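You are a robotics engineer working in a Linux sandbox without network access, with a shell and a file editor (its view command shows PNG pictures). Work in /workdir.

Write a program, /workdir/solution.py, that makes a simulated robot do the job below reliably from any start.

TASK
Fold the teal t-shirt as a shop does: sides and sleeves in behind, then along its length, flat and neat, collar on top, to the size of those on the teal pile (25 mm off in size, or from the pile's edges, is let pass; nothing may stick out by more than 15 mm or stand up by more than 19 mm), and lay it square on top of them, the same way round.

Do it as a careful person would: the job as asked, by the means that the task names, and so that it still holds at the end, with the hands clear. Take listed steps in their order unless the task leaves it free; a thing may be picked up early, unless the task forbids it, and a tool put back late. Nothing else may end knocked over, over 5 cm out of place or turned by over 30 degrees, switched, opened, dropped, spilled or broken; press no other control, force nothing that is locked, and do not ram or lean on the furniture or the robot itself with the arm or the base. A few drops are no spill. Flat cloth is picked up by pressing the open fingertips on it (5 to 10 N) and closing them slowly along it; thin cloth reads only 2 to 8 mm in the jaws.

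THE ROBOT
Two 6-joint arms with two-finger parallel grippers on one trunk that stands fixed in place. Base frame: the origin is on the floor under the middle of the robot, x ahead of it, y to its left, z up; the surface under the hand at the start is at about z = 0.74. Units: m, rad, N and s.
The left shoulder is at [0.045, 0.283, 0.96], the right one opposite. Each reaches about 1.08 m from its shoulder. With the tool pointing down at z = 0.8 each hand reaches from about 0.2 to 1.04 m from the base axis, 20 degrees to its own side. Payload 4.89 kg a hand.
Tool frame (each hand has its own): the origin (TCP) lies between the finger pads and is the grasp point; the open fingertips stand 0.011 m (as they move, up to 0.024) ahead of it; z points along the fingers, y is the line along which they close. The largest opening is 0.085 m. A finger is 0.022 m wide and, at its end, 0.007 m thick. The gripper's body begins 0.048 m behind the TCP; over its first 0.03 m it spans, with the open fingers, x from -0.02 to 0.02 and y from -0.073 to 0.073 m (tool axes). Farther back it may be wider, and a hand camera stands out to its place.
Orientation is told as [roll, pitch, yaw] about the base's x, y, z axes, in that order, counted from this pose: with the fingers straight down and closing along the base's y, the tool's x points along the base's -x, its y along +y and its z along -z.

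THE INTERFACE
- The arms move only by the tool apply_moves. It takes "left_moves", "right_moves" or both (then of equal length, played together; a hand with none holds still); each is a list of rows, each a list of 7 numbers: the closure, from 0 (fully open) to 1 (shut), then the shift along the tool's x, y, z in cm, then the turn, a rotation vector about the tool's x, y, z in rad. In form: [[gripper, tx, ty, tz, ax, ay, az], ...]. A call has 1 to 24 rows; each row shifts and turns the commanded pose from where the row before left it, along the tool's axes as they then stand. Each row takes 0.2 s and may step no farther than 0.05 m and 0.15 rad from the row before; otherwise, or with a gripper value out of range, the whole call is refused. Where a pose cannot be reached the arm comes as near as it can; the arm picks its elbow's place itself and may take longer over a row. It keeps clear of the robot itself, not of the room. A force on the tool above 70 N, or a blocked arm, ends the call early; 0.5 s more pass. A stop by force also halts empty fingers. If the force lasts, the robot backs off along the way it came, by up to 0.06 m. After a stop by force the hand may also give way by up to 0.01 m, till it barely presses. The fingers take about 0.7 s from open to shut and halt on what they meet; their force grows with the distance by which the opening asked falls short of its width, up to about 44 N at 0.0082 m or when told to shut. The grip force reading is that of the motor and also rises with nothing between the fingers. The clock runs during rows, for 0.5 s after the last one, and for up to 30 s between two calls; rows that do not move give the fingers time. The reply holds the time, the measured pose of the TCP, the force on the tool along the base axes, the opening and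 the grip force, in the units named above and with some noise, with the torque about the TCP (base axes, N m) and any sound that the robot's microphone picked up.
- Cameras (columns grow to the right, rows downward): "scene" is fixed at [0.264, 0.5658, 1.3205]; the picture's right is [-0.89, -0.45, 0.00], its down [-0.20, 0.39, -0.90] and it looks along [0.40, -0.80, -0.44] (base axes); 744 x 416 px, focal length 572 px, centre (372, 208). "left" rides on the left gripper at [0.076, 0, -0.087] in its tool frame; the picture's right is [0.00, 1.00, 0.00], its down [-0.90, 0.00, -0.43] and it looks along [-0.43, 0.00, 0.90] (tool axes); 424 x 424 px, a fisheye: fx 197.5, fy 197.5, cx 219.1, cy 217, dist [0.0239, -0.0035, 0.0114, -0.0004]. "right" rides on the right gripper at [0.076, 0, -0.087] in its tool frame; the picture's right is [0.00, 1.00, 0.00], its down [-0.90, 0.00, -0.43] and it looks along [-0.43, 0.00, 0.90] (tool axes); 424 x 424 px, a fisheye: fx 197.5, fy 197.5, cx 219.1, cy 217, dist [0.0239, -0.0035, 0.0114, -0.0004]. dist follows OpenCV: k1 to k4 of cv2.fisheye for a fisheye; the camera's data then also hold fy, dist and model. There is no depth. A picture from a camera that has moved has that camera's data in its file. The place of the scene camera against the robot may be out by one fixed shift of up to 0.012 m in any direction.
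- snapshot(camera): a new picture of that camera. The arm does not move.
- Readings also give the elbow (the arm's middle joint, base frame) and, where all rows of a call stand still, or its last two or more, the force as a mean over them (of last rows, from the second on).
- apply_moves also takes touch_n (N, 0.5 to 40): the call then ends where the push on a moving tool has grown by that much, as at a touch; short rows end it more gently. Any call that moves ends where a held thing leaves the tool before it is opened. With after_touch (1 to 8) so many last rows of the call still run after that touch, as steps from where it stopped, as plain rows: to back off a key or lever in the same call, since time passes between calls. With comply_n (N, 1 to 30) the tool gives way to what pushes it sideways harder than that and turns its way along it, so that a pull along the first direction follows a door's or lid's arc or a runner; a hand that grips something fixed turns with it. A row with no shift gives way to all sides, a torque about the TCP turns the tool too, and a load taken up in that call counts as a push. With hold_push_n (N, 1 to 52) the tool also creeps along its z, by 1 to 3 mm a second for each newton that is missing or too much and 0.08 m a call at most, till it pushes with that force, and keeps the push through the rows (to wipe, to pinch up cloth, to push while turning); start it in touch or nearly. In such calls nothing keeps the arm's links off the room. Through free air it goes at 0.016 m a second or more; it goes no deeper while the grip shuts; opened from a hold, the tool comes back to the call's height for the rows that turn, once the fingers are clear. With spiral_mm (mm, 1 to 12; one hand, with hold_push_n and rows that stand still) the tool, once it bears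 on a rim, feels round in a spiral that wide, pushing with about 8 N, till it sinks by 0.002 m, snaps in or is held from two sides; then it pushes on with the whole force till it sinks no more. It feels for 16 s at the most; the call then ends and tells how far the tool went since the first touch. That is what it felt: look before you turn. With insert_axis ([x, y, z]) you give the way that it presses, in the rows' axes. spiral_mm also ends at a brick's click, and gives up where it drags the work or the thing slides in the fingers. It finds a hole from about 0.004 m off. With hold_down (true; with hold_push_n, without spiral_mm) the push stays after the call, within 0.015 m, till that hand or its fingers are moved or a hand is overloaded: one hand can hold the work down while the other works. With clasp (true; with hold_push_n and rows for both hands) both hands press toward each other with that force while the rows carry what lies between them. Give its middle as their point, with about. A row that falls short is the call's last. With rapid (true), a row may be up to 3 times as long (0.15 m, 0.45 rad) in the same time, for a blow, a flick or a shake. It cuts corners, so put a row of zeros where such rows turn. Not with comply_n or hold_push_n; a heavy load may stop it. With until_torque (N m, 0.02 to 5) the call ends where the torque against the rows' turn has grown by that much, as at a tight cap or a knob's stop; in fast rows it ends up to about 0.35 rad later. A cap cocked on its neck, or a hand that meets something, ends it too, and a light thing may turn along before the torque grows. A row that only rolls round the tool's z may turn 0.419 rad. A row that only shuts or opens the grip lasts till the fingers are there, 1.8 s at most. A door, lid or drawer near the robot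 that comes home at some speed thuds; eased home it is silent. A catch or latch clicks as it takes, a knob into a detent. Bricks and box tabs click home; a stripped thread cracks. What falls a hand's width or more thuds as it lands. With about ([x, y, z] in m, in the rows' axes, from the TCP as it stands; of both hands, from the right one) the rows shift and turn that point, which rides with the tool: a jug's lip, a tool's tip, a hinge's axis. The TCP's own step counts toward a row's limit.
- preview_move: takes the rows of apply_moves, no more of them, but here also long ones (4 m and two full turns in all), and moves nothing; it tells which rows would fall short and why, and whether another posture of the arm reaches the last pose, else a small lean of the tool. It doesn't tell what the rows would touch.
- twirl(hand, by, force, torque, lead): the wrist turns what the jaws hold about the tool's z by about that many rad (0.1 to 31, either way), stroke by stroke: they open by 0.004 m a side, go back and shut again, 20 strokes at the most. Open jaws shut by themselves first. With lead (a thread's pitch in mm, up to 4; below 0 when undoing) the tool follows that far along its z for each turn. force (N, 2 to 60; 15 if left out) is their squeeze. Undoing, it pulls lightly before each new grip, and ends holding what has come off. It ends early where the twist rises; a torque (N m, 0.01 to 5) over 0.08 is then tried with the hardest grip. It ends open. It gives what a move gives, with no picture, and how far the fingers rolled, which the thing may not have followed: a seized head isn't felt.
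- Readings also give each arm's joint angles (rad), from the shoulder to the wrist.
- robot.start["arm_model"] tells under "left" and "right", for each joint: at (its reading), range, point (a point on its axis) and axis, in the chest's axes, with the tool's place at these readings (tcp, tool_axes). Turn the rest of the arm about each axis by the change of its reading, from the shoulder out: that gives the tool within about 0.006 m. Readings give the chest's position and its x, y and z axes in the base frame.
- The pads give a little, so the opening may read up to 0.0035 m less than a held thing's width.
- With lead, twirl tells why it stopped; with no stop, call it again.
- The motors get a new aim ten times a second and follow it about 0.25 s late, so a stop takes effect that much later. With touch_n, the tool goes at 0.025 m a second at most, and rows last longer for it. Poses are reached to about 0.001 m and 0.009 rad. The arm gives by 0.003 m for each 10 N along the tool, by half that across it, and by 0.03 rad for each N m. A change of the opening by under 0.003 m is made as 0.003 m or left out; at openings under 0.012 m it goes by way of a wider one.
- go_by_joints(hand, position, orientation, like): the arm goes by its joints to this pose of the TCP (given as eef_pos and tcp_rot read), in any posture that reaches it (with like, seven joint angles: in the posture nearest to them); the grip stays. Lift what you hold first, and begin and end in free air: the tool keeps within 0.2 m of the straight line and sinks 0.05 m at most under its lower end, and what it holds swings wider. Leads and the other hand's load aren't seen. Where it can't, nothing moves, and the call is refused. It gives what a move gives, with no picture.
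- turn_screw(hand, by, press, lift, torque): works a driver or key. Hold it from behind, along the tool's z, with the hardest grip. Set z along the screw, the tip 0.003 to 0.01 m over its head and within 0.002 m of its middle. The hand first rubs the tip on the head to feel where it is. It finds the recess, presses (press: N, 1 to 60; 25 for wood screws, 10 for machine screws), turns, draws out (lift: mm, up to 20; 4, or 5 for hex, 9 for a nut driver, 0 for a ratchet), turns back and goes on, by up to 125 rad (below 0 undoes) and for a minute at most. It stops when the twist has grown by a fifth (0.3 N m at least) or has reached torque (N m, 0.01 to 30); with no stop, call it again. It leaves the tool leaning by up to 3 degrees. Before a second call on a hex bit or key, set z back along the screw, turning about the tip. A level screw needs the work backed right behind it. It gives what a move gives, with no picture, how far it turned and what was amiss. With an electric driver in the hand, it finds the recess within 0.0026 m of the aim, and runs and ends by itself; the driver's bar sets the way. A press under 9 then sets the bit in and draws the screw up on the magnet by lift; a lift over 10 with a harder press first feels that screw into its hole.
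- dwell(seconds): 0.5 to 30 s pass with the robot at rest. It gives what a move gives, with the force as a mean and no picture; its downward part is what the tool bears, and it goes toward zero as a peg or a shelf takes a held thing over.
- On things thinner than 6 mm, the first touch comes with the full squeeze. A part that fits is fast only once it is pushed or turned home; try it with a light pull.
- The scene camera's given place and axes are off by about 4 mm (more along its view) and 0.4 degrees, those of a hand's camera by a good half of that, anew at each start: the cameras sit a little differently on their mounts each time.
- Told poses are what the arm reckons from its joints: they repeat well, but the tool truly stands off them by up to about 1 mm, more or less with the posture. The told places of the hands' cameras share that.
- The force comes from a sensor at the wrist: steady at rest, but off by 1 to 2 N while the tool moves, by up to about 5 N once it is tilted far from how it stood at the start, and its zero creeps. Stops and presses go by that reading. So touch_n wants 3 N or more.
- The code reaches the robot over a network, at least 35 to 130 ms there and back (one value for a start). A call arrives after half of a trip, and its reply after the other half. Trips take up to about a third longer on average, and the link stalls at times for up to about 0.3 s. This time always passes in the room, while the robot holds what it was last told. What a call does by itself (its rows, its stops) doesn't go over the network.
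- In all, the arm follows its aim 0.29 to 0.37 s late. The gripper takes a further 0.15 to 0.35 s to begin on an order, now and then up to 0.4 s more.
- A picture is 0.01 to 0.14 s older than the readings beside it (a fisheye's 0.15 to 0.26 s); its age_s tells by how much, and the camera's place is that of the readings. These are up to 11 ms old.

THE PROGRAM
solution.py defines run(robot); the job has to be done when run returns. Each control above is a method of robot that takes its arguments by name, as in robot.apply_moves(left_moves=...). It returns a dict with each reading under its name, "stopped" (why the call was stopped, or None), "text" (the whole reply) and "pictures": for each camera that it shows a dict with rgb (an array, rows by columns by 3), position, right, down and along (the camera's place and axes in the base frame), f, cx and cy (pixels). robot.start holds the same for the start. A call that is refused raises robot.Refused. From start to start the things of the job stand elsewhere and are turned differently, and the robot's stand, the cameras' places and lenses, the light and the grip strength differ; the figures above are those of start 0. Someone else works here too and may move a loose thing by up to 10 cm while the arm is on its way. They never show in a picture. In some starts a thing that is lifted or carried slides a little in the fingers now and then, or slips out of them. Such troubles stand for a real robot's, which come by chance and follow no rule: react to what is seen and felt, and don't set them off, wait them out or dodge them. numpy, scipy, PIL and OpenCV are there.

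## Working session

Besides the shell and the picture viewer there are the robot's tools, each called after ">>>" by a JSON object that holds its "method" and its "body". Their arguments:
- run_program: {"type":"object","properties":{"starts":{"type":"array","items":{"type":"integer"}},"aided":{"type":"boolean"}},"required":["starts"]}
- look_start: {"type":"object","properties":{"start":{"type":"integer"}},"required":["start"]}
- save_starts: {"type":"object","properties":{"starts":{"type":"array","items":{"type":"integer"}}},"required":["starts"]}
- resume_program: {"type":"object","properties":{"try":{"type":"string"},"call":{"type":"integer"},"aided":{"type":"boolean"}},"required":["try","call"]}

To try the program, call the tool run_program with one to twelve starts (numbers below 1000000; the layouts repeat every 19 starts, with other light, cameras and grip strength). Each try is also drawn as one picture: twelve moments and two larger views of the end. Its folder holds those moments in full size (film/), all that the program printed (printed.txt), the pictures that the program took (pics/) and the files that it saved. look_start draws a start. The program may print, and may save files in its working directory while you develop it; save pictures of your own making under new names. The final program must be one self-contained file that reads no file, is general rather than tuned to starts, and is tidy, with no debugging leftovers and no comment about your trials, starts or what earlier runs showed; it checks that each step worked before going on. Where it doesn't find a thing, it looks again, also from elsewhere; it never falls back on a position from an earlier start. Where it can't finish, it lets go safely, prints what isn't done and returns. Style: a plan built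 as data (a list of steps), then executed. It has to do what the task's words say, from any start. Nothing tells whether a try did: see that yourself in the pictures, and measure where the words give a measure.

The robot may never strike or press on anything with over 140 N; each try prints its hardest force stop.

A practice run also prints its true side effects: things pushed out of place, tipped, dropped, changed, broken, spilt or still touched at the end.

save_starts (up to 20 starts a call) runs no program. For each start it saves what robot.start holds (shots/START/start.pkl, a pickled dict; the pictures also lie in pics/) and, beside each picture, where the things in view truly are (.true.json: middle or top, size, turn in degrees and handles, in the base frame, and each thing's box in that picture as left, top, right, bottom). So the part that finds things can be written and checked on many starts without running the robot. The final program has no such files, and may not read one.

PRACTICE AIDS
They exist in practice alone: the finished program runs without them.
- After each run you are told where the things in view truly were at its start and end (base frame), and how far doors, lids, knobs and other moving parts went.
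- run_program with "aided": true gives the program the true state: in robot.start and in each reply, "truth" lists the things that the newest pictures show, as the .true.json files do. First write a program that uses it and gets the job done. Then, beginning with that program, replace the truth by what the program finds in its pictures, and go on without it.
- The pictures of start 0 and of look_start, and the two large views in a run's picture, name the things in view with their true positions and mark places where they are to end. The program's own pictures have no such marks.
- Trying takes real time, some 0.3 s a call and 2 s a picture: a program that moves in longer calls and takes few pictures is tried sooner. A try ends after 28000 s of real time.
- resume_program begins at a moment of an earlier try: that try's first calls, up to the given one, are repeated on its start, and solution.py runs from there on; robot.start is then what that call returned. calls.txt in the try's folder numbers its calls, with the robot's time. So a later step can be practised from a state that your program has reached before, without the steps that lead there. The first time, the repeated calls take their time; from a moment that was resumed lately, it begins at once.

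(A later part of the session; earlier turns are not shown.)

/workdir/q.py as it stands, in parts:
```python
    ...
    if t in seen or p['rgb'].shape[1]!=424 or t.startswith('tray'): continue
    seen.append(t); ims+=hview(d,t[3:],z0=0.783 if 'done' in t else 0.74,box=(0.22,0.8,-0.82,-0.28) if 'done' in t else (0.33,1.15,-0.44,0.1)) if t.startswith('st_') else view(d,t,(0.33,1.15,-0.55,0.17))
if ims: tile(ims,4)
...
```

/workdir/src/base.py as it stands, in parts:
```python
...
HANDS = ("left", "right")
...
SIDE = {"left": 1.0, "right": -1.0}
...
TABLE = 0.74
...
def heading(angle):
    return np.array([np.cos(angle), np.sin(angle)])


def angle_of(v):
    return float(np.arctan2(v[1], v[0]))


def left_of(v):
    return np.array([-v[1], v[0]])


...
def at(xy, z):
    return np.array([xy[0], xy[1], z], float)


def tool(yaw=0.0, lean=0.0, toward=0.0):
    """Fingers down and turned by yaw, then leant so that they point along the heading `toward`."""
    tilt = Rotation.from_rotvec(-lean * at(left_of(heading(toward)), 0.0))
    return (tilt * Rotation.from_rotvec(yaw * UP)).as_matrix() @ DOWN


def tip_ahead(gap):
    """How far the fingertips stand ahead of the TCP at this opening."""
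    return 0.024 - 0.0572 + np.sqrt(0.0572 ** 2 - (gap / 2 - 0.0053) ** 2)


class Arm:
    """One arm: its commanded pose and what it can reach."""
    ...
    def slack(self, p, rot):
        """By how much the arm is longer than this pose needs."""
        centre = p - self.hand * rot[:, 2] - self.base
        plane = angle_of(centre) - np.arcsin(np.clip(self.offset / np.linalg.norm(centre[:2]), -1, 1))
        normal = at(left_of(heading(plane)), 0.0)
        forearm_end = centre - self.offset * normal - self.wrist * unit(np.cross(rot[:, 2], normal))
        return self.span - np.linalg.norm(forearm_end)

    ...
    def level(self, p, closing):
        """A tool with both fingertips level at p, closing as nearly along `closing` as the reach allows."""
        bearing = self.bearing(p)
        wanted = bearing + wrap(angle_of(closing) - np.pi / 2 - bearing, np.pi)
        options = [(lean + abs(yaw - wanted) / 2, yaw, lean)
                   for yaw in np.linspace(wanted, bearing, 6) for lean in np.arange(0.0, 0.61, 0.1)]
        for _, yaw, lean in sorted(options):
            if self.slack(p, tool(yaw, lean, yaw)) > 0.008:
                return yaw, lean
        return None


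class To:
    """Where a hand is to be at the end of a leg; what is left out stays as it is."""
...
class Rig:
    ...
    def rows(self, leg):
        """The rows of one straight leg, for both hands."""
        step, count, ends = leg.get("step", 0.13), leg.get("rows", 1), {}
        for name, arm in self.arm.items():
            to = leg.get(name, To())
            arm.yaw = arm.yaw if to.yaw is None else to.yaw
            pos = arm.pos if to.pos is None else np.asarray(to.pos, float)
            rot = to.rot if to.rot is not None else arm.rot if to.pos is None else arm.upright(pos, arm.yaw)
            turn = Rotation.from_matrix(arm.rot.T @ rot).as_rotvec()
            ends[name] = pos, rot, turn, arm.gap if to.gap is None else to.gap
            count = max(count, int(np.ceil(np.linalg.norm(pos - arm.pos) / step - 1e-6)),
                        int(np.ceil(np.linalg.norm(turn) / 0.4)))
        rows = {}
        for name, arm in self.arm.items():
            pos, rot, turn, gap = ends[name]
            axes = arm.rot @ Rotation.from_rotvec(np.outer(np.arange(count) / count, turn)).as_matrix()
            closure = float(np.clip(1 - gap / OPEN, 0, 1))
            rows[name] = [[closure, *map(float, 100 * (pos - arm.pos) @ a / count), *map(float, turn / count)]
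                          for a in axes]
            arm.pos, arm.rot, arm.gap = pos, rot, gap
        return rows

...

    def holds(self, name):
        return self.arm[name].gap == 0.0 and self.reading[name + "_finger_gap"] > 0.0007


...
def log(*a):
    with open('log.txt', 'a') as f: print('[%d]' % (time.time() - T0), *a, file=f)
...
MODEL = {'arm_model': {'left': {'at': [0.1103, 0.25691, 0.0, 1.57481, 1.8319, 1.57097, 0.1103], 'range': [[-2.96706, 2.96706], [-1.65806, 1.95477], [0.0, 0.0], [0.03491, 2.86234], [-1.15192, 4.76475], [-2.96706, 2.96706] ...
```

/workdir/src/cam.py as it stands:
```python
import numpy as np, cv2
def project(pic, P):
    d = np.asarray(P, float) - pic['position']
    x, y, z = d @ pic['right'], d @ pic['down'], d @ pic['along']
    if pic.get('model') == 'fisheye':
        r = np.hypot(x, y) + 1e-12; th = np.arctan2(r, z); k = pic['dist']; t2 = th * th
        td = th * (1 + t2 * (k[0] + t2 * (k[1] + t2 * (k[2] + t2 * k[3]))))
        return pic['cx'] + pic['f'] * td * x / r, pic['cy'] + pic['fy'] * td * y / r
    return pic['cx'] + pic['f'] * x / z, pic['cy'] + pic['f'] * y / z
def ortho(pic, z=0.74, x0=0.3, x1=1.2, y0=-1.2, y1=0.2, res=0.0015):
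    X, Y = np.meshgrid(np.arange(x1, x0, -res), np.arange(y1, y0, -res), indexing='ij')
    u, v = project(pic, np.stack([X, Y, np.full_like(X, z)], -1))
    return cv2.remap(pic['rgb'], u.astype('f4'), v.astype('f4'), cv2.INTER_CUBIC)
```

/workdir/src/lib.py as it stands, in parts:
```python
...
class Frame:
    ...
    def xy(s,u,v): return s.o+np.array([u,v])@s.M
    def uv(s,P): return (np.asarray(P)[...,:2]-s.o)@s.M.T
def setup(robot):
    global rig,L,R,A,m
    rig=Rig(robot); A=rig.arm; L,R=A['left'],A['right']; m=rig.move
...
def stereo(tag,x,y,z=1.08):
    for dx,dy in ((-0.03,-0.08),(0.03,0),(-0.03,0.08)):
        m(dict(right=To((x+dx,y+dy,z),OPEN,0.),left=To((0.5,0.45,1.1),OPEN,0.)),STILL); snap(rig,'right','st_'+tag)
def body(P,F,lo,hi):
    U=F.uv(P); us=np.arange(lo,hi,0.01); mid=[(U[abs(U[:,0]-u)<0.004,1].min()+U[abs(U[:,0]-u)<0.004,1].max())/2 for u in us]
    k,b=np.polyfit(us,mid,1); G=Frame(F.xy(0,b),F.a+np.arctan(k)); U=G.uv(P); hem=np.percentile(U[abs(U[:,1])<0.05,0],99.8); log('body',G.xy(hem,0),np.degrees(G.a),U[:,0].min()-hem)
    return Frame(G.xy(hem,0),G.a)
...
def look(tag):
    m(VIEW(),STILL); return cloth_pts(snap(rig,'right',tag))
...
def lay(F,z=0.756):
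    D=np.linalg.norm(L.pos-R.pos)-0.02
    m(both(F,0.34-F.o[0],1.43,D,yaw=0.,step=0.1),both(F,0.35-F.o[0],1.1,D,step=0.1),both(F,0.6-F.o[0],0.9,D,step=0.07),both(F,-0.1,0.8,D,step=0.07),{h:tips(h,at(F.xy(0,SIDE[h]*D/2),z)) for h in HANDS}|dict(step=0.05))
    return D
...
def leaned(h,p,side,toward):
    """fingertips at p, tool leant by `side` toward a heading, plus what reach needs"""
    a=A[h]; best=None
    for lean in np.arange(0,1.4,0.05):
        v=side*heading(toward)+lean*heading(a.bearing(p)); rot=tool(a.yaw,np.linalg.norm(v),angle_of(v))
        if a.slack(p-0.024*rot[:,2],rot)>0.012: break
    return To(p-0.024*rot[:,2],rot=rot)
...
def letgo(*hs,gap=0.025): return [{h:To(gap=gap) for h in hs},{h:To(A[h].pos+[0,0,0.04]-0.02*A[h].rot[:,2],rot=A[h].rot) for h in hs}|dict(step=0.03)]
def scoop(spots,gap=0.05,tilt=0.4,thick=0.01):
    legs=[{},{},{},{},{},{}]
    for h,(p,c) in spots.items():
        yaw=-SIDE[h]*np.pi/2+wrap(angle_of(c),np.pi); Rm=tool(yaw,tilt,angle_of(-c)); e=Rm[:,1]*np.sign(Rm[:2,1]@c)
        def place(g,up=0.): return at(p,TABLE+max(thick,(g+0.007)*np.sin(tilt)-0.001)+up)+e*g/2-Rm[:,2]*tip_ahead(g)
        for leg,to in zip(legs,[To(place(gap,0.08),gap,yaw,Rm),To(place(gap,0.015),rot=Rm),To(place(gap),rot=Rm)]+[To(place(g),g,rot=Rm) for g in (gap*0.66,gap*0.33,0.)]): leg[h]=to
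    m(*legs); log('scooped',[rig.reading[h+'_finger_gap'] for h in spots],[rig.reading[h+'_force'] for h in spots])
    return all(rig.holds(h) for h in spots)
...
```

View /workdir/tmp/a.png

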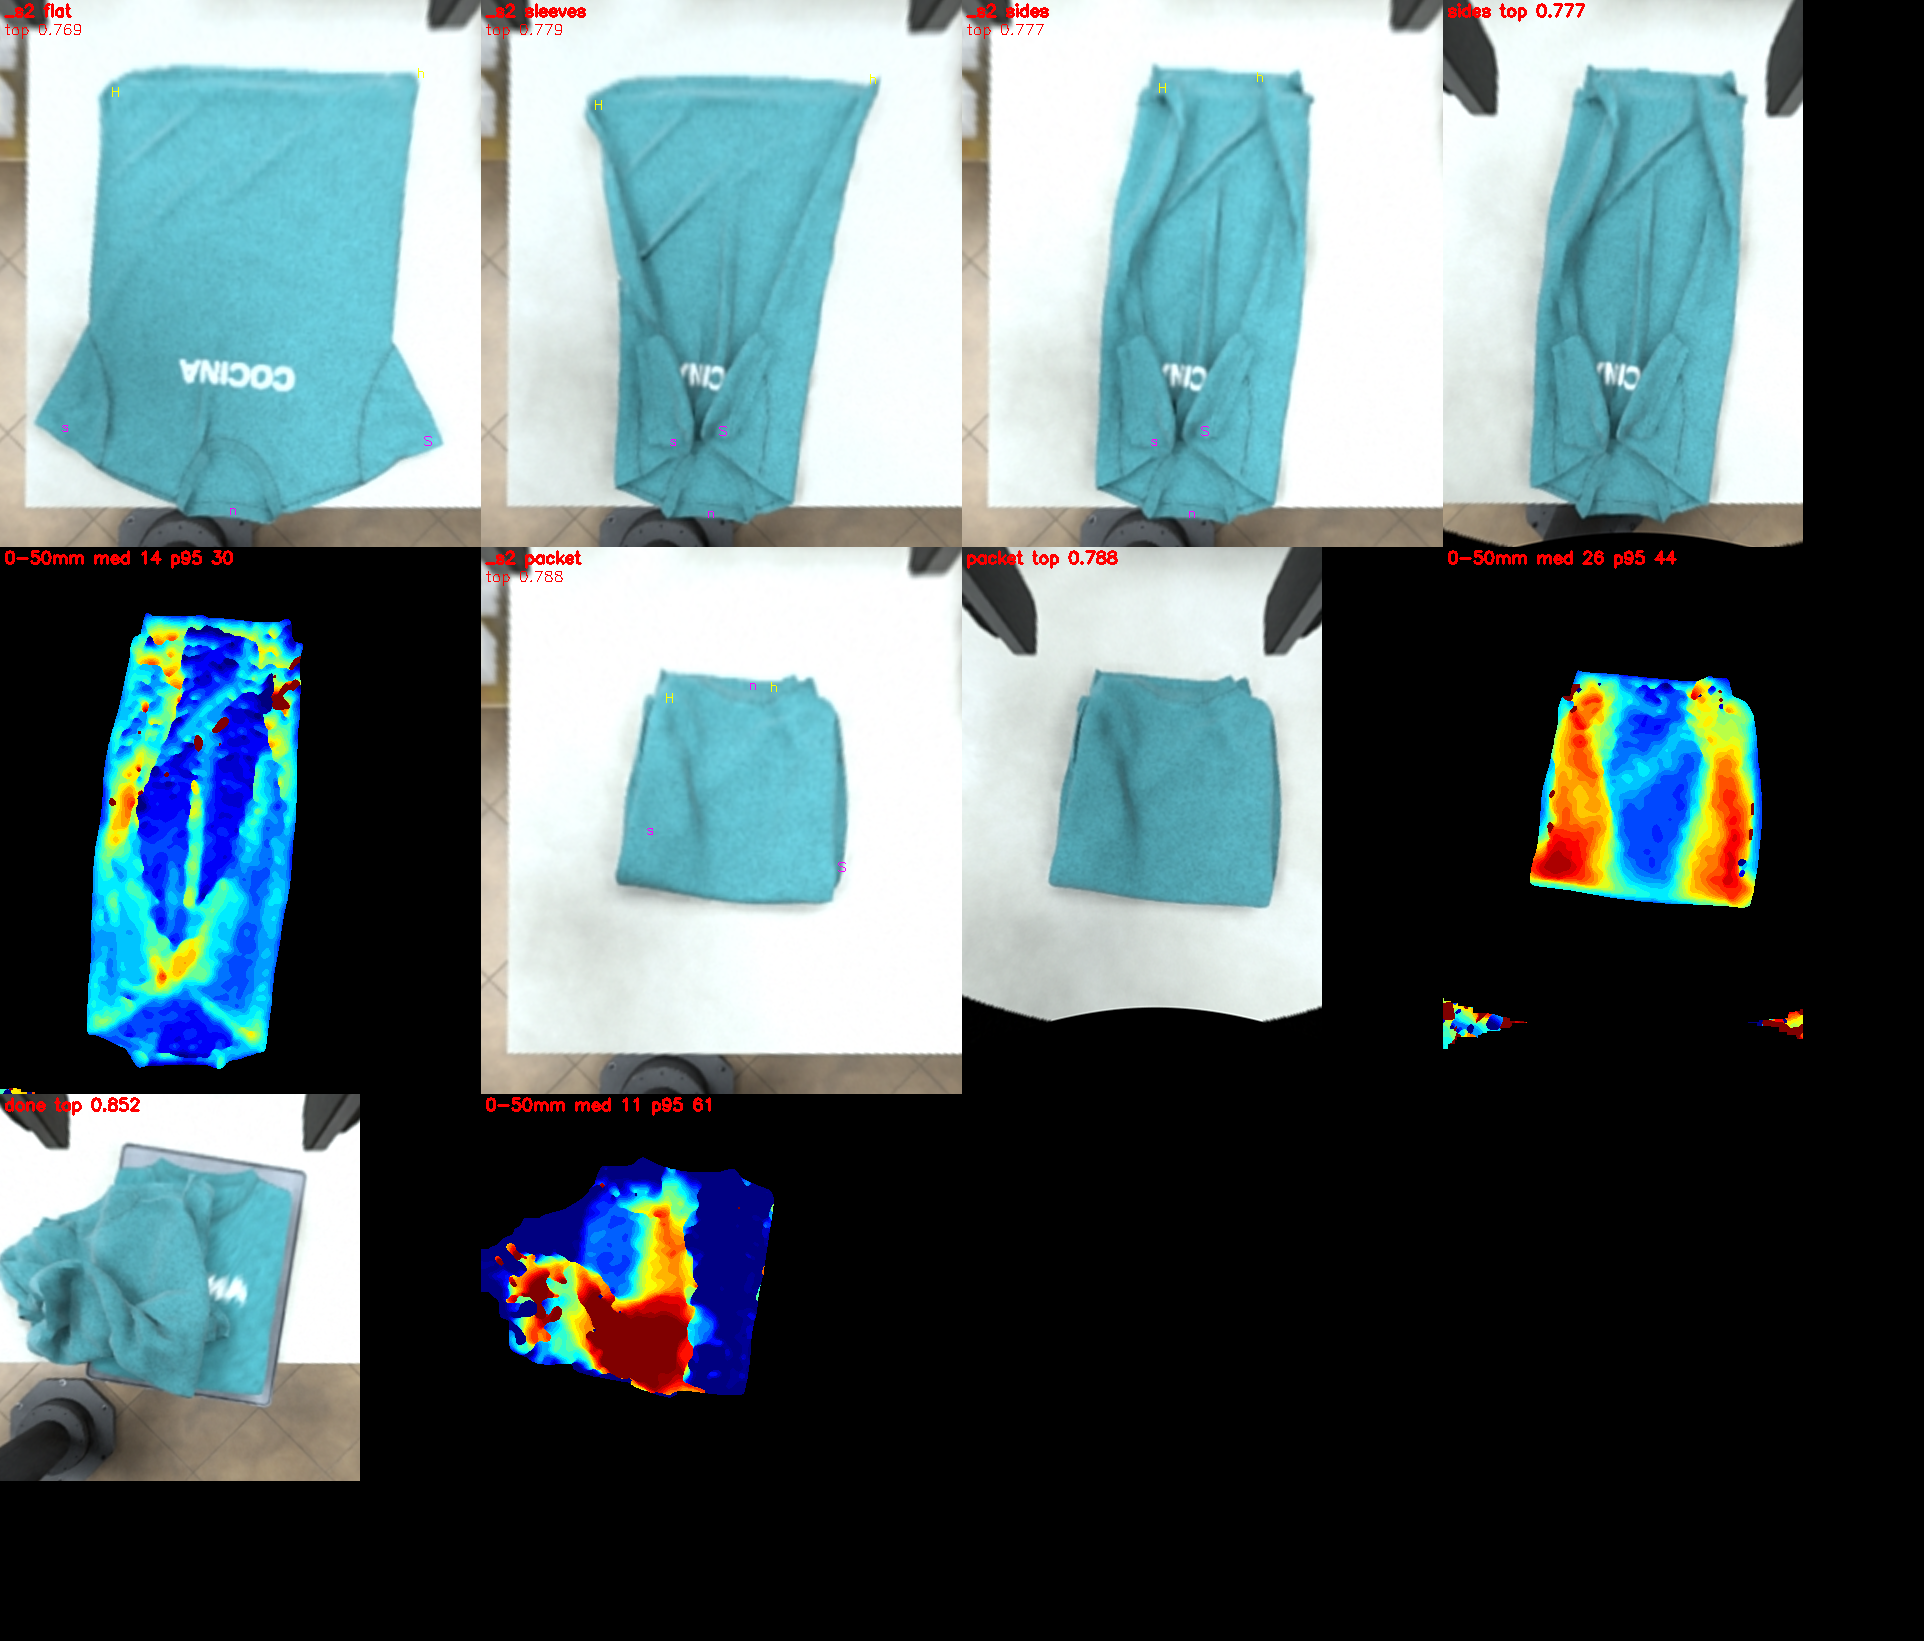

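```bash
cd /workdir
cat > src/p1.py <<'EOF'
def run(robot):
    setup(robot); import re
    def prev(tag,*legs):
        cur={h:(A[h].pos,A[h].rot) for h in HANDS}; rows={h:[] for h in HANDS}
        for leg in legs:
            for h in HANDS:
                p,r=cur[h]; t=leg.get(h); q,s=(p,r) if t is None else (t.pos,t.rot); cur[h]=(q,s)
                rows[h].append([0.5,*map(float,100*(q-p)@r),*map(float,Rotation.from_matrix(r.T@s).as_rotvec())])
        try: t=robot.preview_move(left_moves=rows['left'],right_moves=rows['right'])['text']
        except Exception as e: t=repr(e)
        log(tag,t.replace('\n',' | ')[:330])
    def P(h,x,y,z,side=0.,toward=0.): return leaned(h,np.array([x,y,z]),side,toward)
    xh=0.995; yc=-0.2; xs=0.47
    for s,name in ((1,'L'),(-1,'R')):
        for far,near in (('right','left'),('left','right')):
            if s<0 and far=='left': continue
            for tip in (0.28,0.33):
              for lean,tw in ((0,0),(0.3,-SIDE[near]*1.57),(0.55,-SIDE[near]*1.57),(0.55,-SIDE[near]*0.9)):
                prev('%s far=%s tip %.2f lean %.2f %.1f'%(name,far,tip,lean,tw),{far:P(far,xh,yc+s*0.2,0.85),near:P(near,xs,SIDE[near]*0.3,0.9,lean,tw)},{far:P(far,xh,yc+s*0.2,0.74),near:P(near,xs,yc+s*tip,0.82,lean,tw)},{near:P(near,xs,yc+s*tip,0.74,lean,tw)},
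                     {far:P(far,xh,yc+s*0.14,0.8),near:P(near,xs,yc+s*0.14,0.88,lean,tw)},{far:P(far,xh,yc+s*0.07,0.755),near:P(near,xs,yc+s*(0.28-tip),0.76,lean,tw)})
EOF
cat src/base.py src/cam.py src/lib.py src/p1.py > solution.py
```

```text
(no output)
```

>>> {"method": "run_program", "body": {"starts": [0]}}

```text
start 0: the program ran to its end; ended at 2 s after 24 calls; force stops 0; side effects: none; picture: runs/016_start0/film.png
truly, at the start (base frame, m): teal t-shirt middle [0.603, -0.038, 0.788], its own corners (two of the hem, then the upper outer ends) [[0.612, -0.132, 0.748], [0.584, -0.027, 0.746], [0.734, -0.118, 0.756], [0.544, -0.108, 0.745]], the middle of its top edge [0.636, 0.073, 0.748], 12% lying open; laundry basket middle [0.626, -0.03, 0.782], turned -90.0 degrees
truly, at the end (base frame, m): teal t-shirt middle [0.603, -0.038, 0.788], its own corners (two of the hem, then the upper outer ends) [[0.612, -0.132, 0.748], [0.584, -0.027, 0.746], [0.734, -0.118, 0.756], [0.544, -0.108, 0.745]], the middle of its top edge [0.636, 0.073, 0.748], 12% lying open; laundry basket middle [0.626, -0.03, 0.782], turned -90.0 degrees
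```

```bash
cd /workdir; cut -c1-300 runs/016_start0/log.txt
```

```text
[0] L far=right tip 0.28 lean 0.00 0.0 left hand would fall short: row 5 (row 5: the arm would meet the other arm; short by 0.156 m and 0.0 rad; another posture of the arm reaches the last pose)
[1] L far=right tip 0.28 lean 0.30 -1.6 left hand would fall short: row 5 (row 5: the arm would meet the other arm; short by 0.045 m and 0.0 rad; another posture of the arm reaches the last pose)
[1] L far=right tip 0.28 lean 0.55 -1.6 every row is in reach
[1] L far=right tip 0.28 lean 0.55 -0.9 every row is in reach
[2] L far=right tip 0.33 lean 0.00 0.0 left hand would fall short: row 5 (row 5: the arm would meet the other arm; short by 0.199 m and 0.0 rad; another posture of the arm reaches the last pose)
[2] L far=right tip 0.33 lean 0.30 -1.6 left hand would fall short: row 5 (row 5: the arm would meet the other arm; short by 0.114 m and 0.0 rad; another posture of the arm reaches the last pose)
[3] L far=right tip 0.33 lean 0.55 -1.6 every row is in reach
[3] L far=right tip 0.33 lean 0.55 -0.9 left hand would fall short: row 5 (row 5: the arm would meet the other arm; short by 0.083 m and 0.0 rad; another posture of the arm reaches the last pose)
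[4] L far=left tip 0.28 lean 0.00 0.0 left hand would fall short: row 5 (row 5: joint 3 at its end (1 is at the shoulder); short by 0.008 m and 0.07 rad; no clear posture reaches the last pose from here) | right hand would fall short: row 2, 3 (row 2: the arm would meet the other arm; short by 0.018
[4] L far=left tip 0.28 lean 0.30 1.6 left hand would fall short: row 5 (row 5: joint 3 at its end (1 is at the shoulder); short by 0.008 m and 0.07 rad; no clear posture reaches the last pose from here)
[5] L far=left tip 0.28 lean 0.55 1.6 left hand would fall short: row 5 (row 5: joint 3 at its end (1 is at the shoulder); short by 0.008 m and 0.07 rad; no clear posture reaches the last pose from here)
[5] L far=left tip 0.28 lean 0.55 0.9 left hand would fall short: row 5 (row 5: joint 3 at its end (1 is at the shoulder); short by 0.008 m and 0.07 rad; no clear posture reaches the last pose from here)
[6] L far=left tip 0.33 lean 0.00 0.0 left hand would fall short: row 2, 5 (row 2: the arm would meet the other arm; short by 0.003 m and 0.0 rad; no clear posture reaches the last pose from here) | right hand would fall short: row 2 (row 2: the arm would meet the other arm; short by 0.068 m and 0.0
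[7] L far=left tip 0.33 lean 0.30 1.6 left hand would fall short: row 5 (row 5: joint 3 at its end (1 is at the shoulder); short by 0.008 m and 0.07 rad; no clear posture reaches the last pose from here) | right hand would fall short: row 2 (row 2: the arm would meet the other arm; short by 0.011 m 
[7] L far=left tip 0.33 lean 0.55 1.6 left hand would fall short: row 5 (row 5: joint 3 at its end (1 is at the shoulder); short by 0.008 m and 0.07 rad; no clear posture reaches the last pose from here)
[8] L far=left tip 0.33 lean 0.55 0.9 left hand would fall short: row 5 (row 5: joint 3 at its end (1 is at the shoulder); short by 0.008 m and 0.07 rad; no clear posture reaches the last pose from here) | right hand would fall short: row 2 (row 2: the arm would meet the other arm; short by 0.014 m 
[9] R far=right tip 0.28 lean 0.00 0.0 left hand would fall short: row 2 (row 2: the arm would meet the other arm; short by 0.249 m and 0.105 rad; another posture of the arm reaches the last pose)
[9] R far=right tip 0.28 lean 0.30 -1.6 left hand would fall short: row 2 (row 2: the arm would meet the other arm; short by 0.226 m and 0.017 rad; another posture of the arm reaches the last pose) | right hand would fall short: row 2 (row 2: the arm would meet the other arm; short by 0.032 m and 0.
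[10] R far=right tip 0.28 lean 0.55 -1.6 left hand would fall short: row 2 (row 2: the arm would meet the other arm; short by 0.179 m and 0.0 rad; another posture of the arm reaches the last pose) | right hand would fall short: row 2 (row 2: the arm would meet the other arm; short by 0.024 m and 0.0
[11] R far=right tip 0.28 lean 0.55 -0.9 left hand would fall short: row 2 (row 2: the arm would meet the other arm; short by 0.187 m and 0.0 rad; another posture of the arm reaches the last pose) | right hand would fall short: row 2 (row 2: the arm would meet the other arm; short by 0.027 m and 0.0
[12] R far=right tip 0.33 lean 0.00 0.0 left hand would fall short: row 2 (row 2: the arm would meet the other arm; short by 0.271 m and 0.175 rad; another posture of the arm reaches the last pose) | right hand would fall short: row 2 (row 2: the arm would meet the other arm; short by 0.032 m and 0.
[13] R far=right tip 0.33 lean 0.30 -1.6 left hand would fall short: row 2 (row 2: the arm would meet the other arm; short by 0.241 m and 0.087 rad; another posture of the arm reaches the last pose)
[14] R far=right tip 0.33 lean 0.55 -1.6 left hand would fall short: row 2 (row 2: the arm would meet the other arm; short by 0.21 m and 0.017 rad; another posture of the arm reaches the last pose)
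[15] R far=right tip 0.33 lean 0.55 -0.9 left hand would fall short: row 2, 4, 5 (row 2: the arm would meet the other arm; short by 0.228 m and 0.017 rad; another posture of the arm reaches the last pose) | right hand would fall short: row 2, 5 (row 2: the arm would meet the other arm; short by 0.03
```

```bash
cd /workdir
cat >> src/lib.py <<'EOF'
def nip(spots,gap=0.045,thick=0.0):
    """spots: hand -> (middle of the pinch, wanted yaw)"""
    legs=[{},{},{},{},{}]
    for h,(p,y0) in spots.items():
        arm=A[h]; yaw,lean=arm.level(at(p,0.76),left_of(heading(y0))); Rm=tool(yaw,lean,yaw); k=np.round((y0-yaw)/np.pi); Rm=Rm@np.diag([(-1)**k,(-1)**k,1]); yaw+=k*np.pi; log('nip',h,p,yaw,lean)
        def place(g,up=0.): return at(p,TABLE-0.0003+thick+0.009*np.sin(lean)+up)-Rm[:,2]*tip_ahead(g)
        for leg,to in zip(legs,[To(place(gap,0.08),gap,yaw),To(place(gap,0.015),rot=Rm),To(place(gap),rot=Rm),To(place(gap/2),gap/2,rot=Rm),To(place(0.),0.,rot=Rm)]): leg[h]=to
    m(*legs); log('nipped',[rig.reading[h+'_finger_gap'] for h in spots],[rig.reading[h+'_force'] for h in spots])
    return all(rig.holds(h) for h in spots)
def tipxy(h): return (A[h].pos+0.024*A[h].rot[:,2])[:2]
class Bar:
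    """both hands as the ends of a bar; a = heading of the bar's normal (0: left hand on the left)"""
    def __init__(s):
        l,r=tipxy('left'),tipxy('right'); s.c=(l+r)/2; s.D=np.linalg.norm(l-r); s.a=angle_of(l-r)-np.pi/2; s.yaw={h:A[h].yaw-s.a for h in HANDS}
    def to(s,c,z,a=None,lean=0.,step=0.05):
        a=s.a if a is None else a; F=Frame(c,a); leg=dict(step=step)
        for h in HANDS:
            A[h].yaw=s.yaw[h]+a; leg[h]=leaned(h,at(F.xy(0,SIDE[h]*s.D/2),z),lean,a); leg[h].yaw=A[h].yaw
        return leg
EOF
cat > src/r6.py <<'EOF'
def edge(U,v,end): x=U[abs(U[:,1]-v)<0.005,0]; return x.max() if end>0 else x.min()
def run(robot):
    setup(robot); F=Frame((1.02,-0.135),0.); D=lay(F); m(*letgo(*HANDS)); w=0.137
    P=look('flat'); F=body(P,F,-0.36,-0.1); U=F.uv(P); length=-U[:,0].min()
    ps=F.xy(edge(U,w,-1)+0.018,w); ps[0]=max(ps[0],0.402)
    if not nip(dict(left=(F.xy(edge(U,w,1)-0.02,w),F.a),right=(ps,F.a))): return
    B=Bar(); B.D+=0.004
    m(B.to(B.c+[0,-0.02],0.79,step=0.03),B.to(B.c+[-0.02,-0.18],0.98),B.to((0.68,-0.24),1.15,-1.2),B.to((0.72,-0.24),1.26,-0.8),B.to((0.8,-0.23),1.27,-0.4),B.to((0.93,-0.215),1.26,0.))
    m(B.to((0.66,-0.215),0.98,0.),B.to((0.48,-0.215),0.79,0.,0.3),B.to((0.45,-0.215),0.757,0.,0.4,0.02)); m(*letgo(*HANDS))
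    P=look('tuckA'); G=Frame((0.45,-0.215),np.pi/2); U=G.uv(P); us=np.arange(-0.26,0.27,0.02); k,b=np.polyfit(us,[U[abs(U[:,0]-u)<0.005,1].max() for u in us],1)
    G=Frame(G.xy(0,b-w-0.004),G.a+np.arctan(k)); U=G.uv(P); log('G',G.o,G.a)
    if not nip(dict(left=(G.xy(edge(U,-w,1)-0.02,-w),G.a-np.pi),right=(G.xy(edge(U,-w,-1)+0.018,-w),G.a))): return
    B=Bar(); B.D+=0.004; n=heading(B.a)
    m(B.to(B.c-0.02*n,0.78,step=0.03),B.to(B.c-0.2*n,0.96),B.to(B.c-0.21*n,0.975),B.to(B.c-0.2*n,0.96),B.to(B.c-0.02*n,0.785,None,-0.2,0.04),B.to(B.c+0.005*n,0.757,None,-0.35,0.02)); m(*letgo(*HANDS))
    P=look('tuckB'); stereo('tuckB',0.56,-0.215,1.12); G=body(P,G,-0.2,0.22); U=G.uv(P); u=U[:,0].min()+0.372; log('strip',np.ptp(U,axis=0))
    vs=U[abs(U[:,0]-u)<0.01,1]
    if not nip(dict(left=(G.xy(u,vs.min()+0.028),G.a-np.pi/2),right=(G.xy(u,vs.max()-0.028),G.a-np.pi/2)),gap=0.055,thick=0.001): return
    B=Bar(); B.D+=0.002
    m(B.to(B.c,0.8,step=0.03),B.to(B.c,1.13),B.to((0.75,-0.13),1.13,-0.7),B.to((0.93,-0.1),1.12,0.),B.to((0.72,-0.1),0.93,0.,0.,0.04),B.to((0.56,-0.1),0.79,0.,0.4,0.04),B.to((0.53,-0.1),0.765,0.,0.5,0.02)); m(*letgo(*HANDS))
    P=look('packet'); stereo('packet',0.68,-0.1,1.05)
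EOF
cat src/base.py src/cam.py src/lib.py src/r6.py > solution.py
sed -i 's/else (0.33,1.15,-0.44,0.1))/else (0.33,1.15,-0.44,0.1) if "tuck" not in t else (0.33,1.0,-0.58,0.14))/; s/(0.33,1.15,-0.55,0.17)/(0.33,1.15,-0.58,0.14)/' q.py
```

```text
(no output)
```

>>> {"method": "resume_program", "body": {"try": "007_start2", "call": 30, "aided": true}}

```text
start 2: the program crashed; ended at 92 s after 4 calls; force stops 0; side effects: pile tray was pushed out of place; uniform basket was pushed out of place; picture: runs/017_start2/film.png
truly, at the start (base frame, m): teal t-shirt middle [0.535, -0.02, 0.788], its own corners (two of the hem, then the upper outer ends) [[0.543, -0.114, 0.748], [0.516, -0.009, 0.746], [0.665, -0.101, 0.756], [0.475, -0.089, 0.745]], the middle of its top edge [0.568, 0.091, 0.748], 12% lying open; laundry basket middle [0.558, -0.012, 0.782], turned -90.0 degrees
truly, at the end (base frame, m): teal t-shirt middle [0.693, -0.108, 0.742], its own corners (two of the hem, then the upper outer ends) [[1.027, -0.371, 0.742], [1.001, 0.095, 0.742], [0.522, 0.134, 0.683], [0.476, -0.379, 0.746]], the middle of its top edge [0.375, -0.082, 0.742], 88% lying open
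truly, parts that move: label roll turns from 0 (shut) to 360 (open) degrees: 0 at the start, 0 to 0 on the way, 0 at the end
Traceback (most recent call last):
  File "solution.py", line 299, in run
    if not nip(dict(left=(F.xy(edge(U,w,1)-0.02,w),F.a),right=(ps,F.a))): return
           ~~~^^^^^^^^^^^^^^^^^^^^^^^^^^^^^^^^^^^^^^^^^^^^^^^^^^^^^^^^^^
  File "solution.py", line 279, in nip
    arm=A[h]; yaw,lean=arm.level(at(p,0.76),left_of(heading(y0))); Rm=tool(yaw,lean,yaw); k=np.round((y0-yaw)/np.pi); Rm=Rm@np.diag([(-1)**k,(-1)**k,1]); yaw+=k*np.pi; log('nip',h,p,yaw,lean)
              ^^^^^^^^
TypeError: cannot unpack non-iterable NoneType object
```

```bash
cd /workdir; python3 q.py
```

```text
[82] body [ 1.03700429 -0.1306302 ] -4.688738719706953 -0.6797891962676149
```

View /workdir/tmp/a.png

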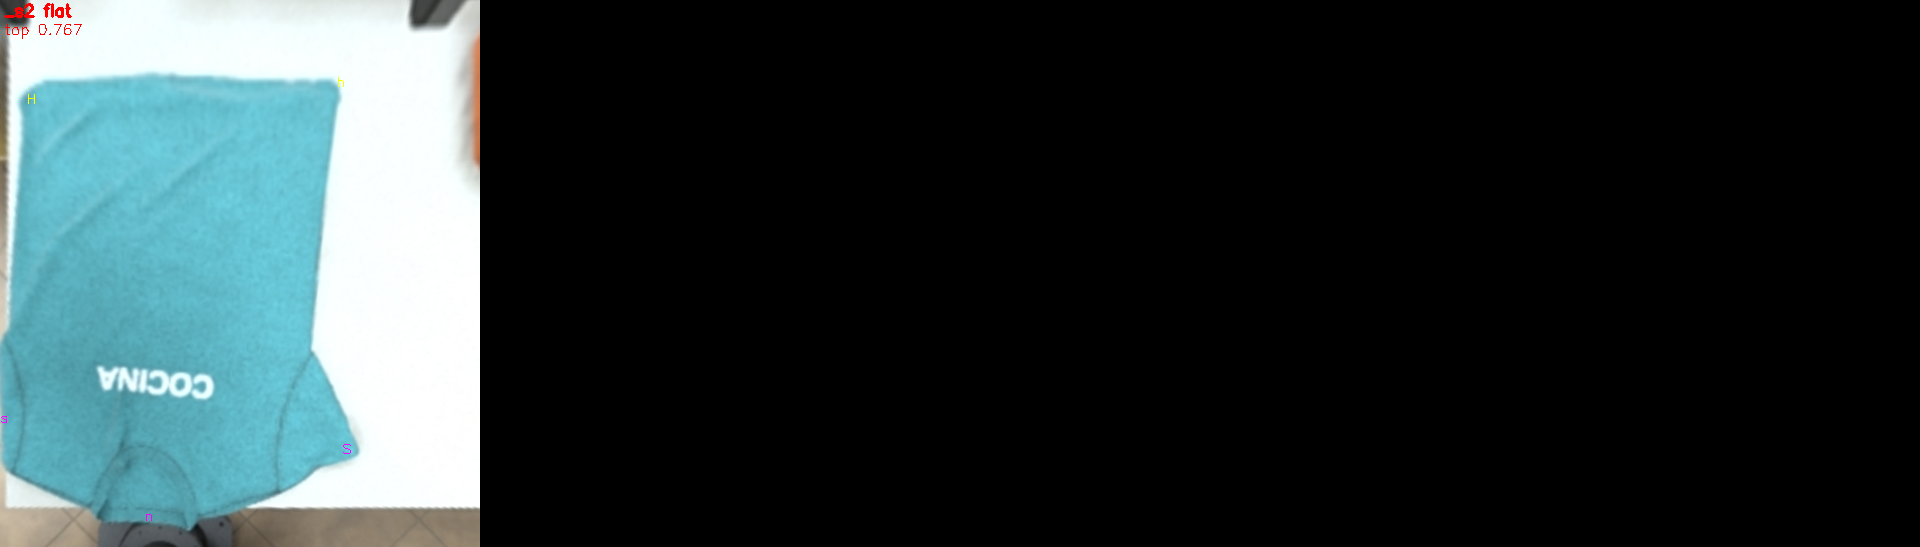

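```bash
cd /workdir; python3 - <<'EOF'
s=open('src/base.py').read()
s=s.replace("for lean in np.arange(0.0, 0.61, 0.1)]","for lean in np.arange(0.0, 0.76, 0.05)]")
s=s.replace("""            if self.slack(p, tool(yaw, lean, yaw)) > 0.008:
                return yaw, lean
        return None""","""            rot = tool(yaw, lean, yaw)
            if self.slack(at(p, TABLE) - 0.02 * rot[:, 2], rot) > 0.008:
                return yaw, lean
        return bearing, 0.75""")
open('src/base.py','w').write(s)
exec(s); L=Arm('left',MODEL)
for p in [(1.025,0.006),(1.01,0.01),(1.0,0.0)]: print(L.level(np.array(p),np.array([0,1.])))
EOF
sed -i 's/Frame((1.02,-0.135),0.)/Frame((1.01,-0.14),0.)/' src/r6.py; cat src/base.py src/cam.py src/lib.py src/r6.py > solution.py
```

```text
(np.float64(-0.08107088847970445), np.float64(0.7000000000000001))
(np.float64(-5.551115123125783e-17), np.float64(0.6000000000000001))
(np.float64(-0.08405707786815178), np.float64(0.55))
```

>>> {"method": "resume_program", "body": {"try": "007_start2", "call": 30, "aided": true}}

```text
start 2: the program crashed; ended at 111 s after 11 calls; force stops 0; side effects: pile tray was pushed out of place; uniform basket was pushed out of place; picture: runs/018_start2/film.png
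truly, at the start (base frame, m): teal t-shirt middle [0.535, -0.02, 0.788], its own corners (two of the hem, then the upper outer ends) [[0.543, -0.114, 0.748], [0.516, -0.009, 0.746], [0.665, -0.101, 0.756], [0.475, -0.089, 0.745]], the middle of its top edge [0.568, 0.091, 0.748], 12% lying open; laundry basket middle [0.558, -0.012, 0.782], turned -90.0 degrees
truly, at the end (base frame, m): teal t-shirt middle [0.682, -0.113, 0.742], its own corners (two of the hem, then the upper outer ends) [[1.016, -0.377, 0.742], [0.994, 0.091, 0.742], [0.509, 0.135, 0.688], [0.469, -0.397, 0.751]], the middle of its top edge [0.369, -0.088, 0.728], 88% lying open
truly, parts that move: label roll turns from 0 (shut) to 360 (open) degrees: 0 at the start, 0 to 0 on the way, 0 at the end
Traceback (most recent call last):
  File "solution.py", line 304, in run
    P=look('tuckA'); G=Frame((0.45,-0.215),np.pi/2); U=G.uv(P); us=np.arange(-0.26,0.27,0.02); k,b=np.polyfit(us,[U[abs(U[:,0]-u)<0.005,1].max() for u in us],1)
                                                                                                                  ~~~~~~~~~~~~~~~~~~~~~~~~~~~~^^
ValueError: zero-size array to reduction operation maximum which has no identity
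```

```bash
cd /workdir; python3 q.py
```

```text
[83] body [ 1.02677916 -0.1348427 ] -4.558349935506303 -0.6742739753741965
[83] nip left [1.00245724 0.00453112] -0.07955821483265602 0.55
[83] nip right [0.41417137 0.05143309] -0.07955821483265613 0.0
[86]  94.9 rows 10 dt 3.1 ('l', [0.9897, 0.0096, 0.8443], [-0.3, 0.9, -0.3], 0.0452) ('r', [0.4182, 0.0445, 0.8471], [0.7, -0.1, 0.1], 0.0452) ['left', 'right']  ['right hand out of reach, approached [86] nipped [0.0452, 0.0452] [[-0.3, 0.9, -0.3], [0.7, -0.1, 0.1]]
```

View /workdir/tmp/a.png

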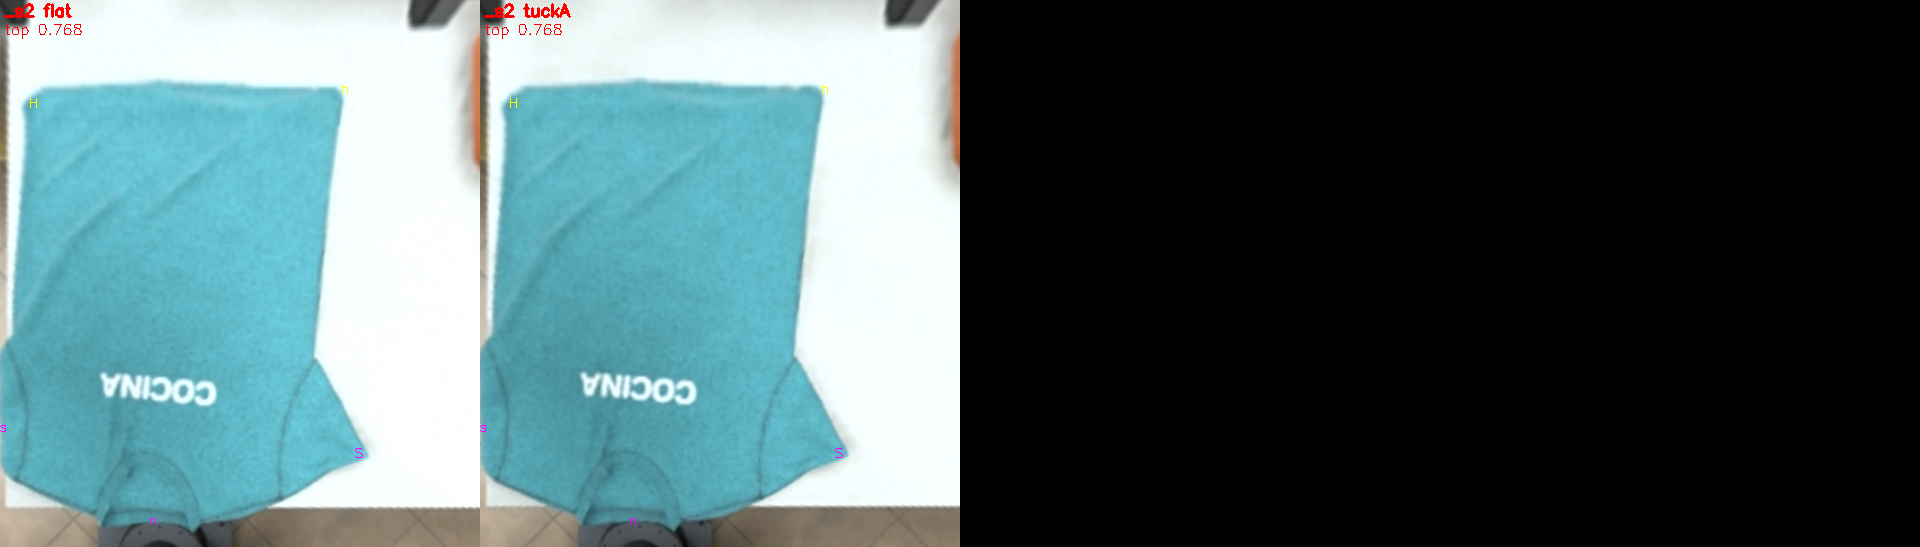

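```bash
cd /workdir; python3 - <<'EOF'
s=open('src/base.py').read()
s=s.replace('''    def holds(self''','''    def reaches(self, *legs):
        """Whether both arms could play the legs, clear of each other."""
        kept = {name: dict(vars(arm)) for name, arm in self.arm.items()}
        parts = [self.rows({**leg, "step": 9.0, "turn": 9.0, "rows": 1}) for leg in legs]
        for name, arm in self.arm.items():
            vars(arm).update(kept[name])
        text = self.robot.preview_move(**{name + "_moves": [part[name][0] for part in parts] for name in HANDS})["text"]
        if "fall short" in text: log('preview', text[:260].replace('\\n', ' '))
        return "fall short" not in text

    def holds(self''').replace("np.linalg.norm(turn) / 0.4)","np.linalg.norm(turn) / leg.get(\"turn\", 0.4))")
open('src/base.py','w').write(s)
s=open('src/lib.py').read()
s=s.replace("""    for h,(p,y0) in spots.items():
        arm=A[h]; yaw,lean=arm.level(at(p,0.76),left_of(heading(y0))); Rm""","""    for h,(p,y0,*force) in spots.items():
        arm=A[h]; yaw,lean=(y0,force[0]) if force else arm.level(at(p,0.76),left_of(heading(y0))); Rm""")
s=s.replace("""[To(place(gap,0.08),gap,yaw),To(place(gap,0.015),rot=Rm),To(place(gap),rot=Rm),To(place(gap/2),gap/2,rot=Rm),To(place(0.),0.,rot=Rm)]): leg[h]=to
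    m(*legs); log('nipped'""","""[To(place(gap,0.08),gap,yaw,Rm if force else None),To(place(gap,0.015),rot=Rm),To(place(gap),rot=Rm),To(place(gap/2),gap/2,rot=Rm),To(place(0.),0.,rot=Rm)]): leg[h]=to
    if not rig.reaches(*legs): return None
    m(*legs); log('nipped'""").replace("0.009*np.sin(lean)+up)-Rm[:,2]*tip_ahead(g)\n        for leg,to in zip(legs,[To(place(gap,0.08),gap,yaw,Rm","0.009*np.sin(abs(lean))+up)-Rm[:,2]*tip_ahead(g)\n        for leg,to in zip(legs,[To(place(gap,0.08),gap,yaw,Rm")
s=s.replace("def to(s,c,z,a=None,lean=0.,step=0.05):","def to(s,c,z,a=None,lean=0.,step=0.05,away=0.):").replace("leg[h]=leaned(h,at(F.xy(0,SIDE[h]*s.D/2),z),lean,a);","v=lean*heading(a)+(away*heading(1.2) if h=='right' else 0); leg[h]=leaned(h,at(F.xy(0,SIDE[h]*s.D/2),z),np.linalg.norm(v),angle_of(v));")
open('src/lib.py','w').write(s)
s=open('src/r6.py').read()
s=s.replace("""    if not nip(dict(left=(F.xy(edge(U,w,1)-0.02,w),F.a),right=(ps,F.a))): return""","""    ps=F.xy(edge(U,w,-1)+0.008,w); ps[0]=max(ps[0],0.396)
    for lean in (0.3,0.45,0.6):
        ok=nip(dict(left=(F.xy(edge(U,w,1)-0.02,w),F.a),right=(ps,F.a+np.pi/2,lean)))
        if ok is not None: break
    if not ok: return""")
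s=s.replace("""m(B.to(B.c+[0,-0.02],0.79,step=0.03),B.to(B.c+[-0.02,-0.18],0.98),B.to((0.68,-0.24),1.15,-1.2),B.to((0.72,-0.24),1.26,-0.8),B.to((0.8,-0.23),1.27,-0.4),B.to((0.93,-0.215),1.26,0.))""","""legs=[B.to(B.c+[0,-0.01],0.79,step=0.03,away=lean),B.to(B.c+[-0.02,-0.1],0.93,B.a+0.15,away=lean),B.to((0.68,-0.18),1.1,-1.15,away=0.4),B.to((0.72,-0.22),1.25,-0.8,away=0.2),B.to((0.8,-0.23),1.27,-0.4),B.to((0.92,-0.215),1.26,0.)]
    if not m(*legs): return""")
s=s.replace("B=Bar(); B.D+=0.004\n    legs","B=Bar(); B.D-=0.004\n    legs")
s=s.replace("""if not nip(dict(left=(G.xy(u,vs.min()+0.028),G.a-np.pi/2),right=(G.xy(u,vs.max()-0.028),G.a-np.pi/2)),gap=0.055,thick=0.001): return""","""for lean in (0.,0.2,0.4,0.55):
        ok=nip(dict(left=(G.xy(u,vs.min()+0.028),G.a-np.pi/2),right=(G.xy(u,vs.max()-0.028),G.a-np.pi/2,lean)),gap=0.055,thick=0.001)
        if ok is not None: break
    if not ok: return""").replace("B.to(B.c,0.8,step=0.03),B.to(B.c,1.13),B.to((0.75,-0.13),1.13,-0.7)","B.to(B.c,0.8,step=0.03,away=0.3),B.to(B.c,1.0,B.a+0.15,away=0.3),B.to(B.c+[0.03,0],1.13,B.a+0.4,away=0.3),B.to((0.75,-0.13),1.13,-0.7)")
open('src/r6.py','w').write(s)
EOF
cat src/base.py src/cam.py src/lib.py src/r6.py > solution.py; grep -n "rig.reaches" solution.py
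```

```text
293:    if not rig.reaches(*legs): return None
```

>>> {"method": "resume_program", "body": {"try": "007_start2", "call": 30, "aided": true}}

```text
start 2: the program ran to its end; ended at 104 s after 8 calls; force stops 0; side effects: pile tray was pushed out of place; uniform basket was pushed out of place; staff tee is still touched; picture: runs/019_start2/film.png
truly, at the start (base frame, m): teal t-shirt middle [0.535, -0.02, 0.788], its own corners (two of the hem, then the upper outer ends) [[0.543, -0.114, 0.748], [0.516, -0.009, 0.746], [0.665, -0.101, 0.756], [0.475, -0.089, 0.745]], the middle of its top edge [0.568, 0.091, 0.748], 12% lying open; laundry basket middle [0.558, -0.012, 0.782], turned -90.0 degrees
truly, at the end (base frame, m): teal t-shirt middle [0.808, -0.246, 1.099], its own corners (two of the hem, then the upper outer ends) [[0.961, 0.062, 0.904], [0.913, 0.035, 1.198], [0.707, -0.391, 1.066], [0.754, -0.406, 0.802]], the middle of its top edge [0.718, -0.533, 1.16], 14% lying open
truly, parts that move: label roll turns from 0 (shut) to 360 (open) degrees: 0 at the start, 0 to 0 on the way, 0 at the end
```

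```bash
cd /workdir; python3 q.py
```

```text
[87] body [ 1.02806245 -0.13455663] -4.488270657574287 -0.675291398429751
[87] nip left [1.00232195 0.00488531] -0.07833510069532212 0.55
[87] nip right [0.4043249  0.05182552] 1.4924612260995742 0.3
[119] nipped [0.0044, 0.0024] [[-1.7, 1.8, 7.1], [3.4, 0.7, 8.4]]
[175] 103.5 rows 26 dt 6.2 ('l', [0.9028, 0.0595, 1.2864], [-1.5, -1.3, -1.3], 0.004) ('r', [0.6854, -0.5008, 1.2897], [1.1, 1.3, -0.9], 0.0024) ['left', 'right']  ['right hand out of reach, approache
```

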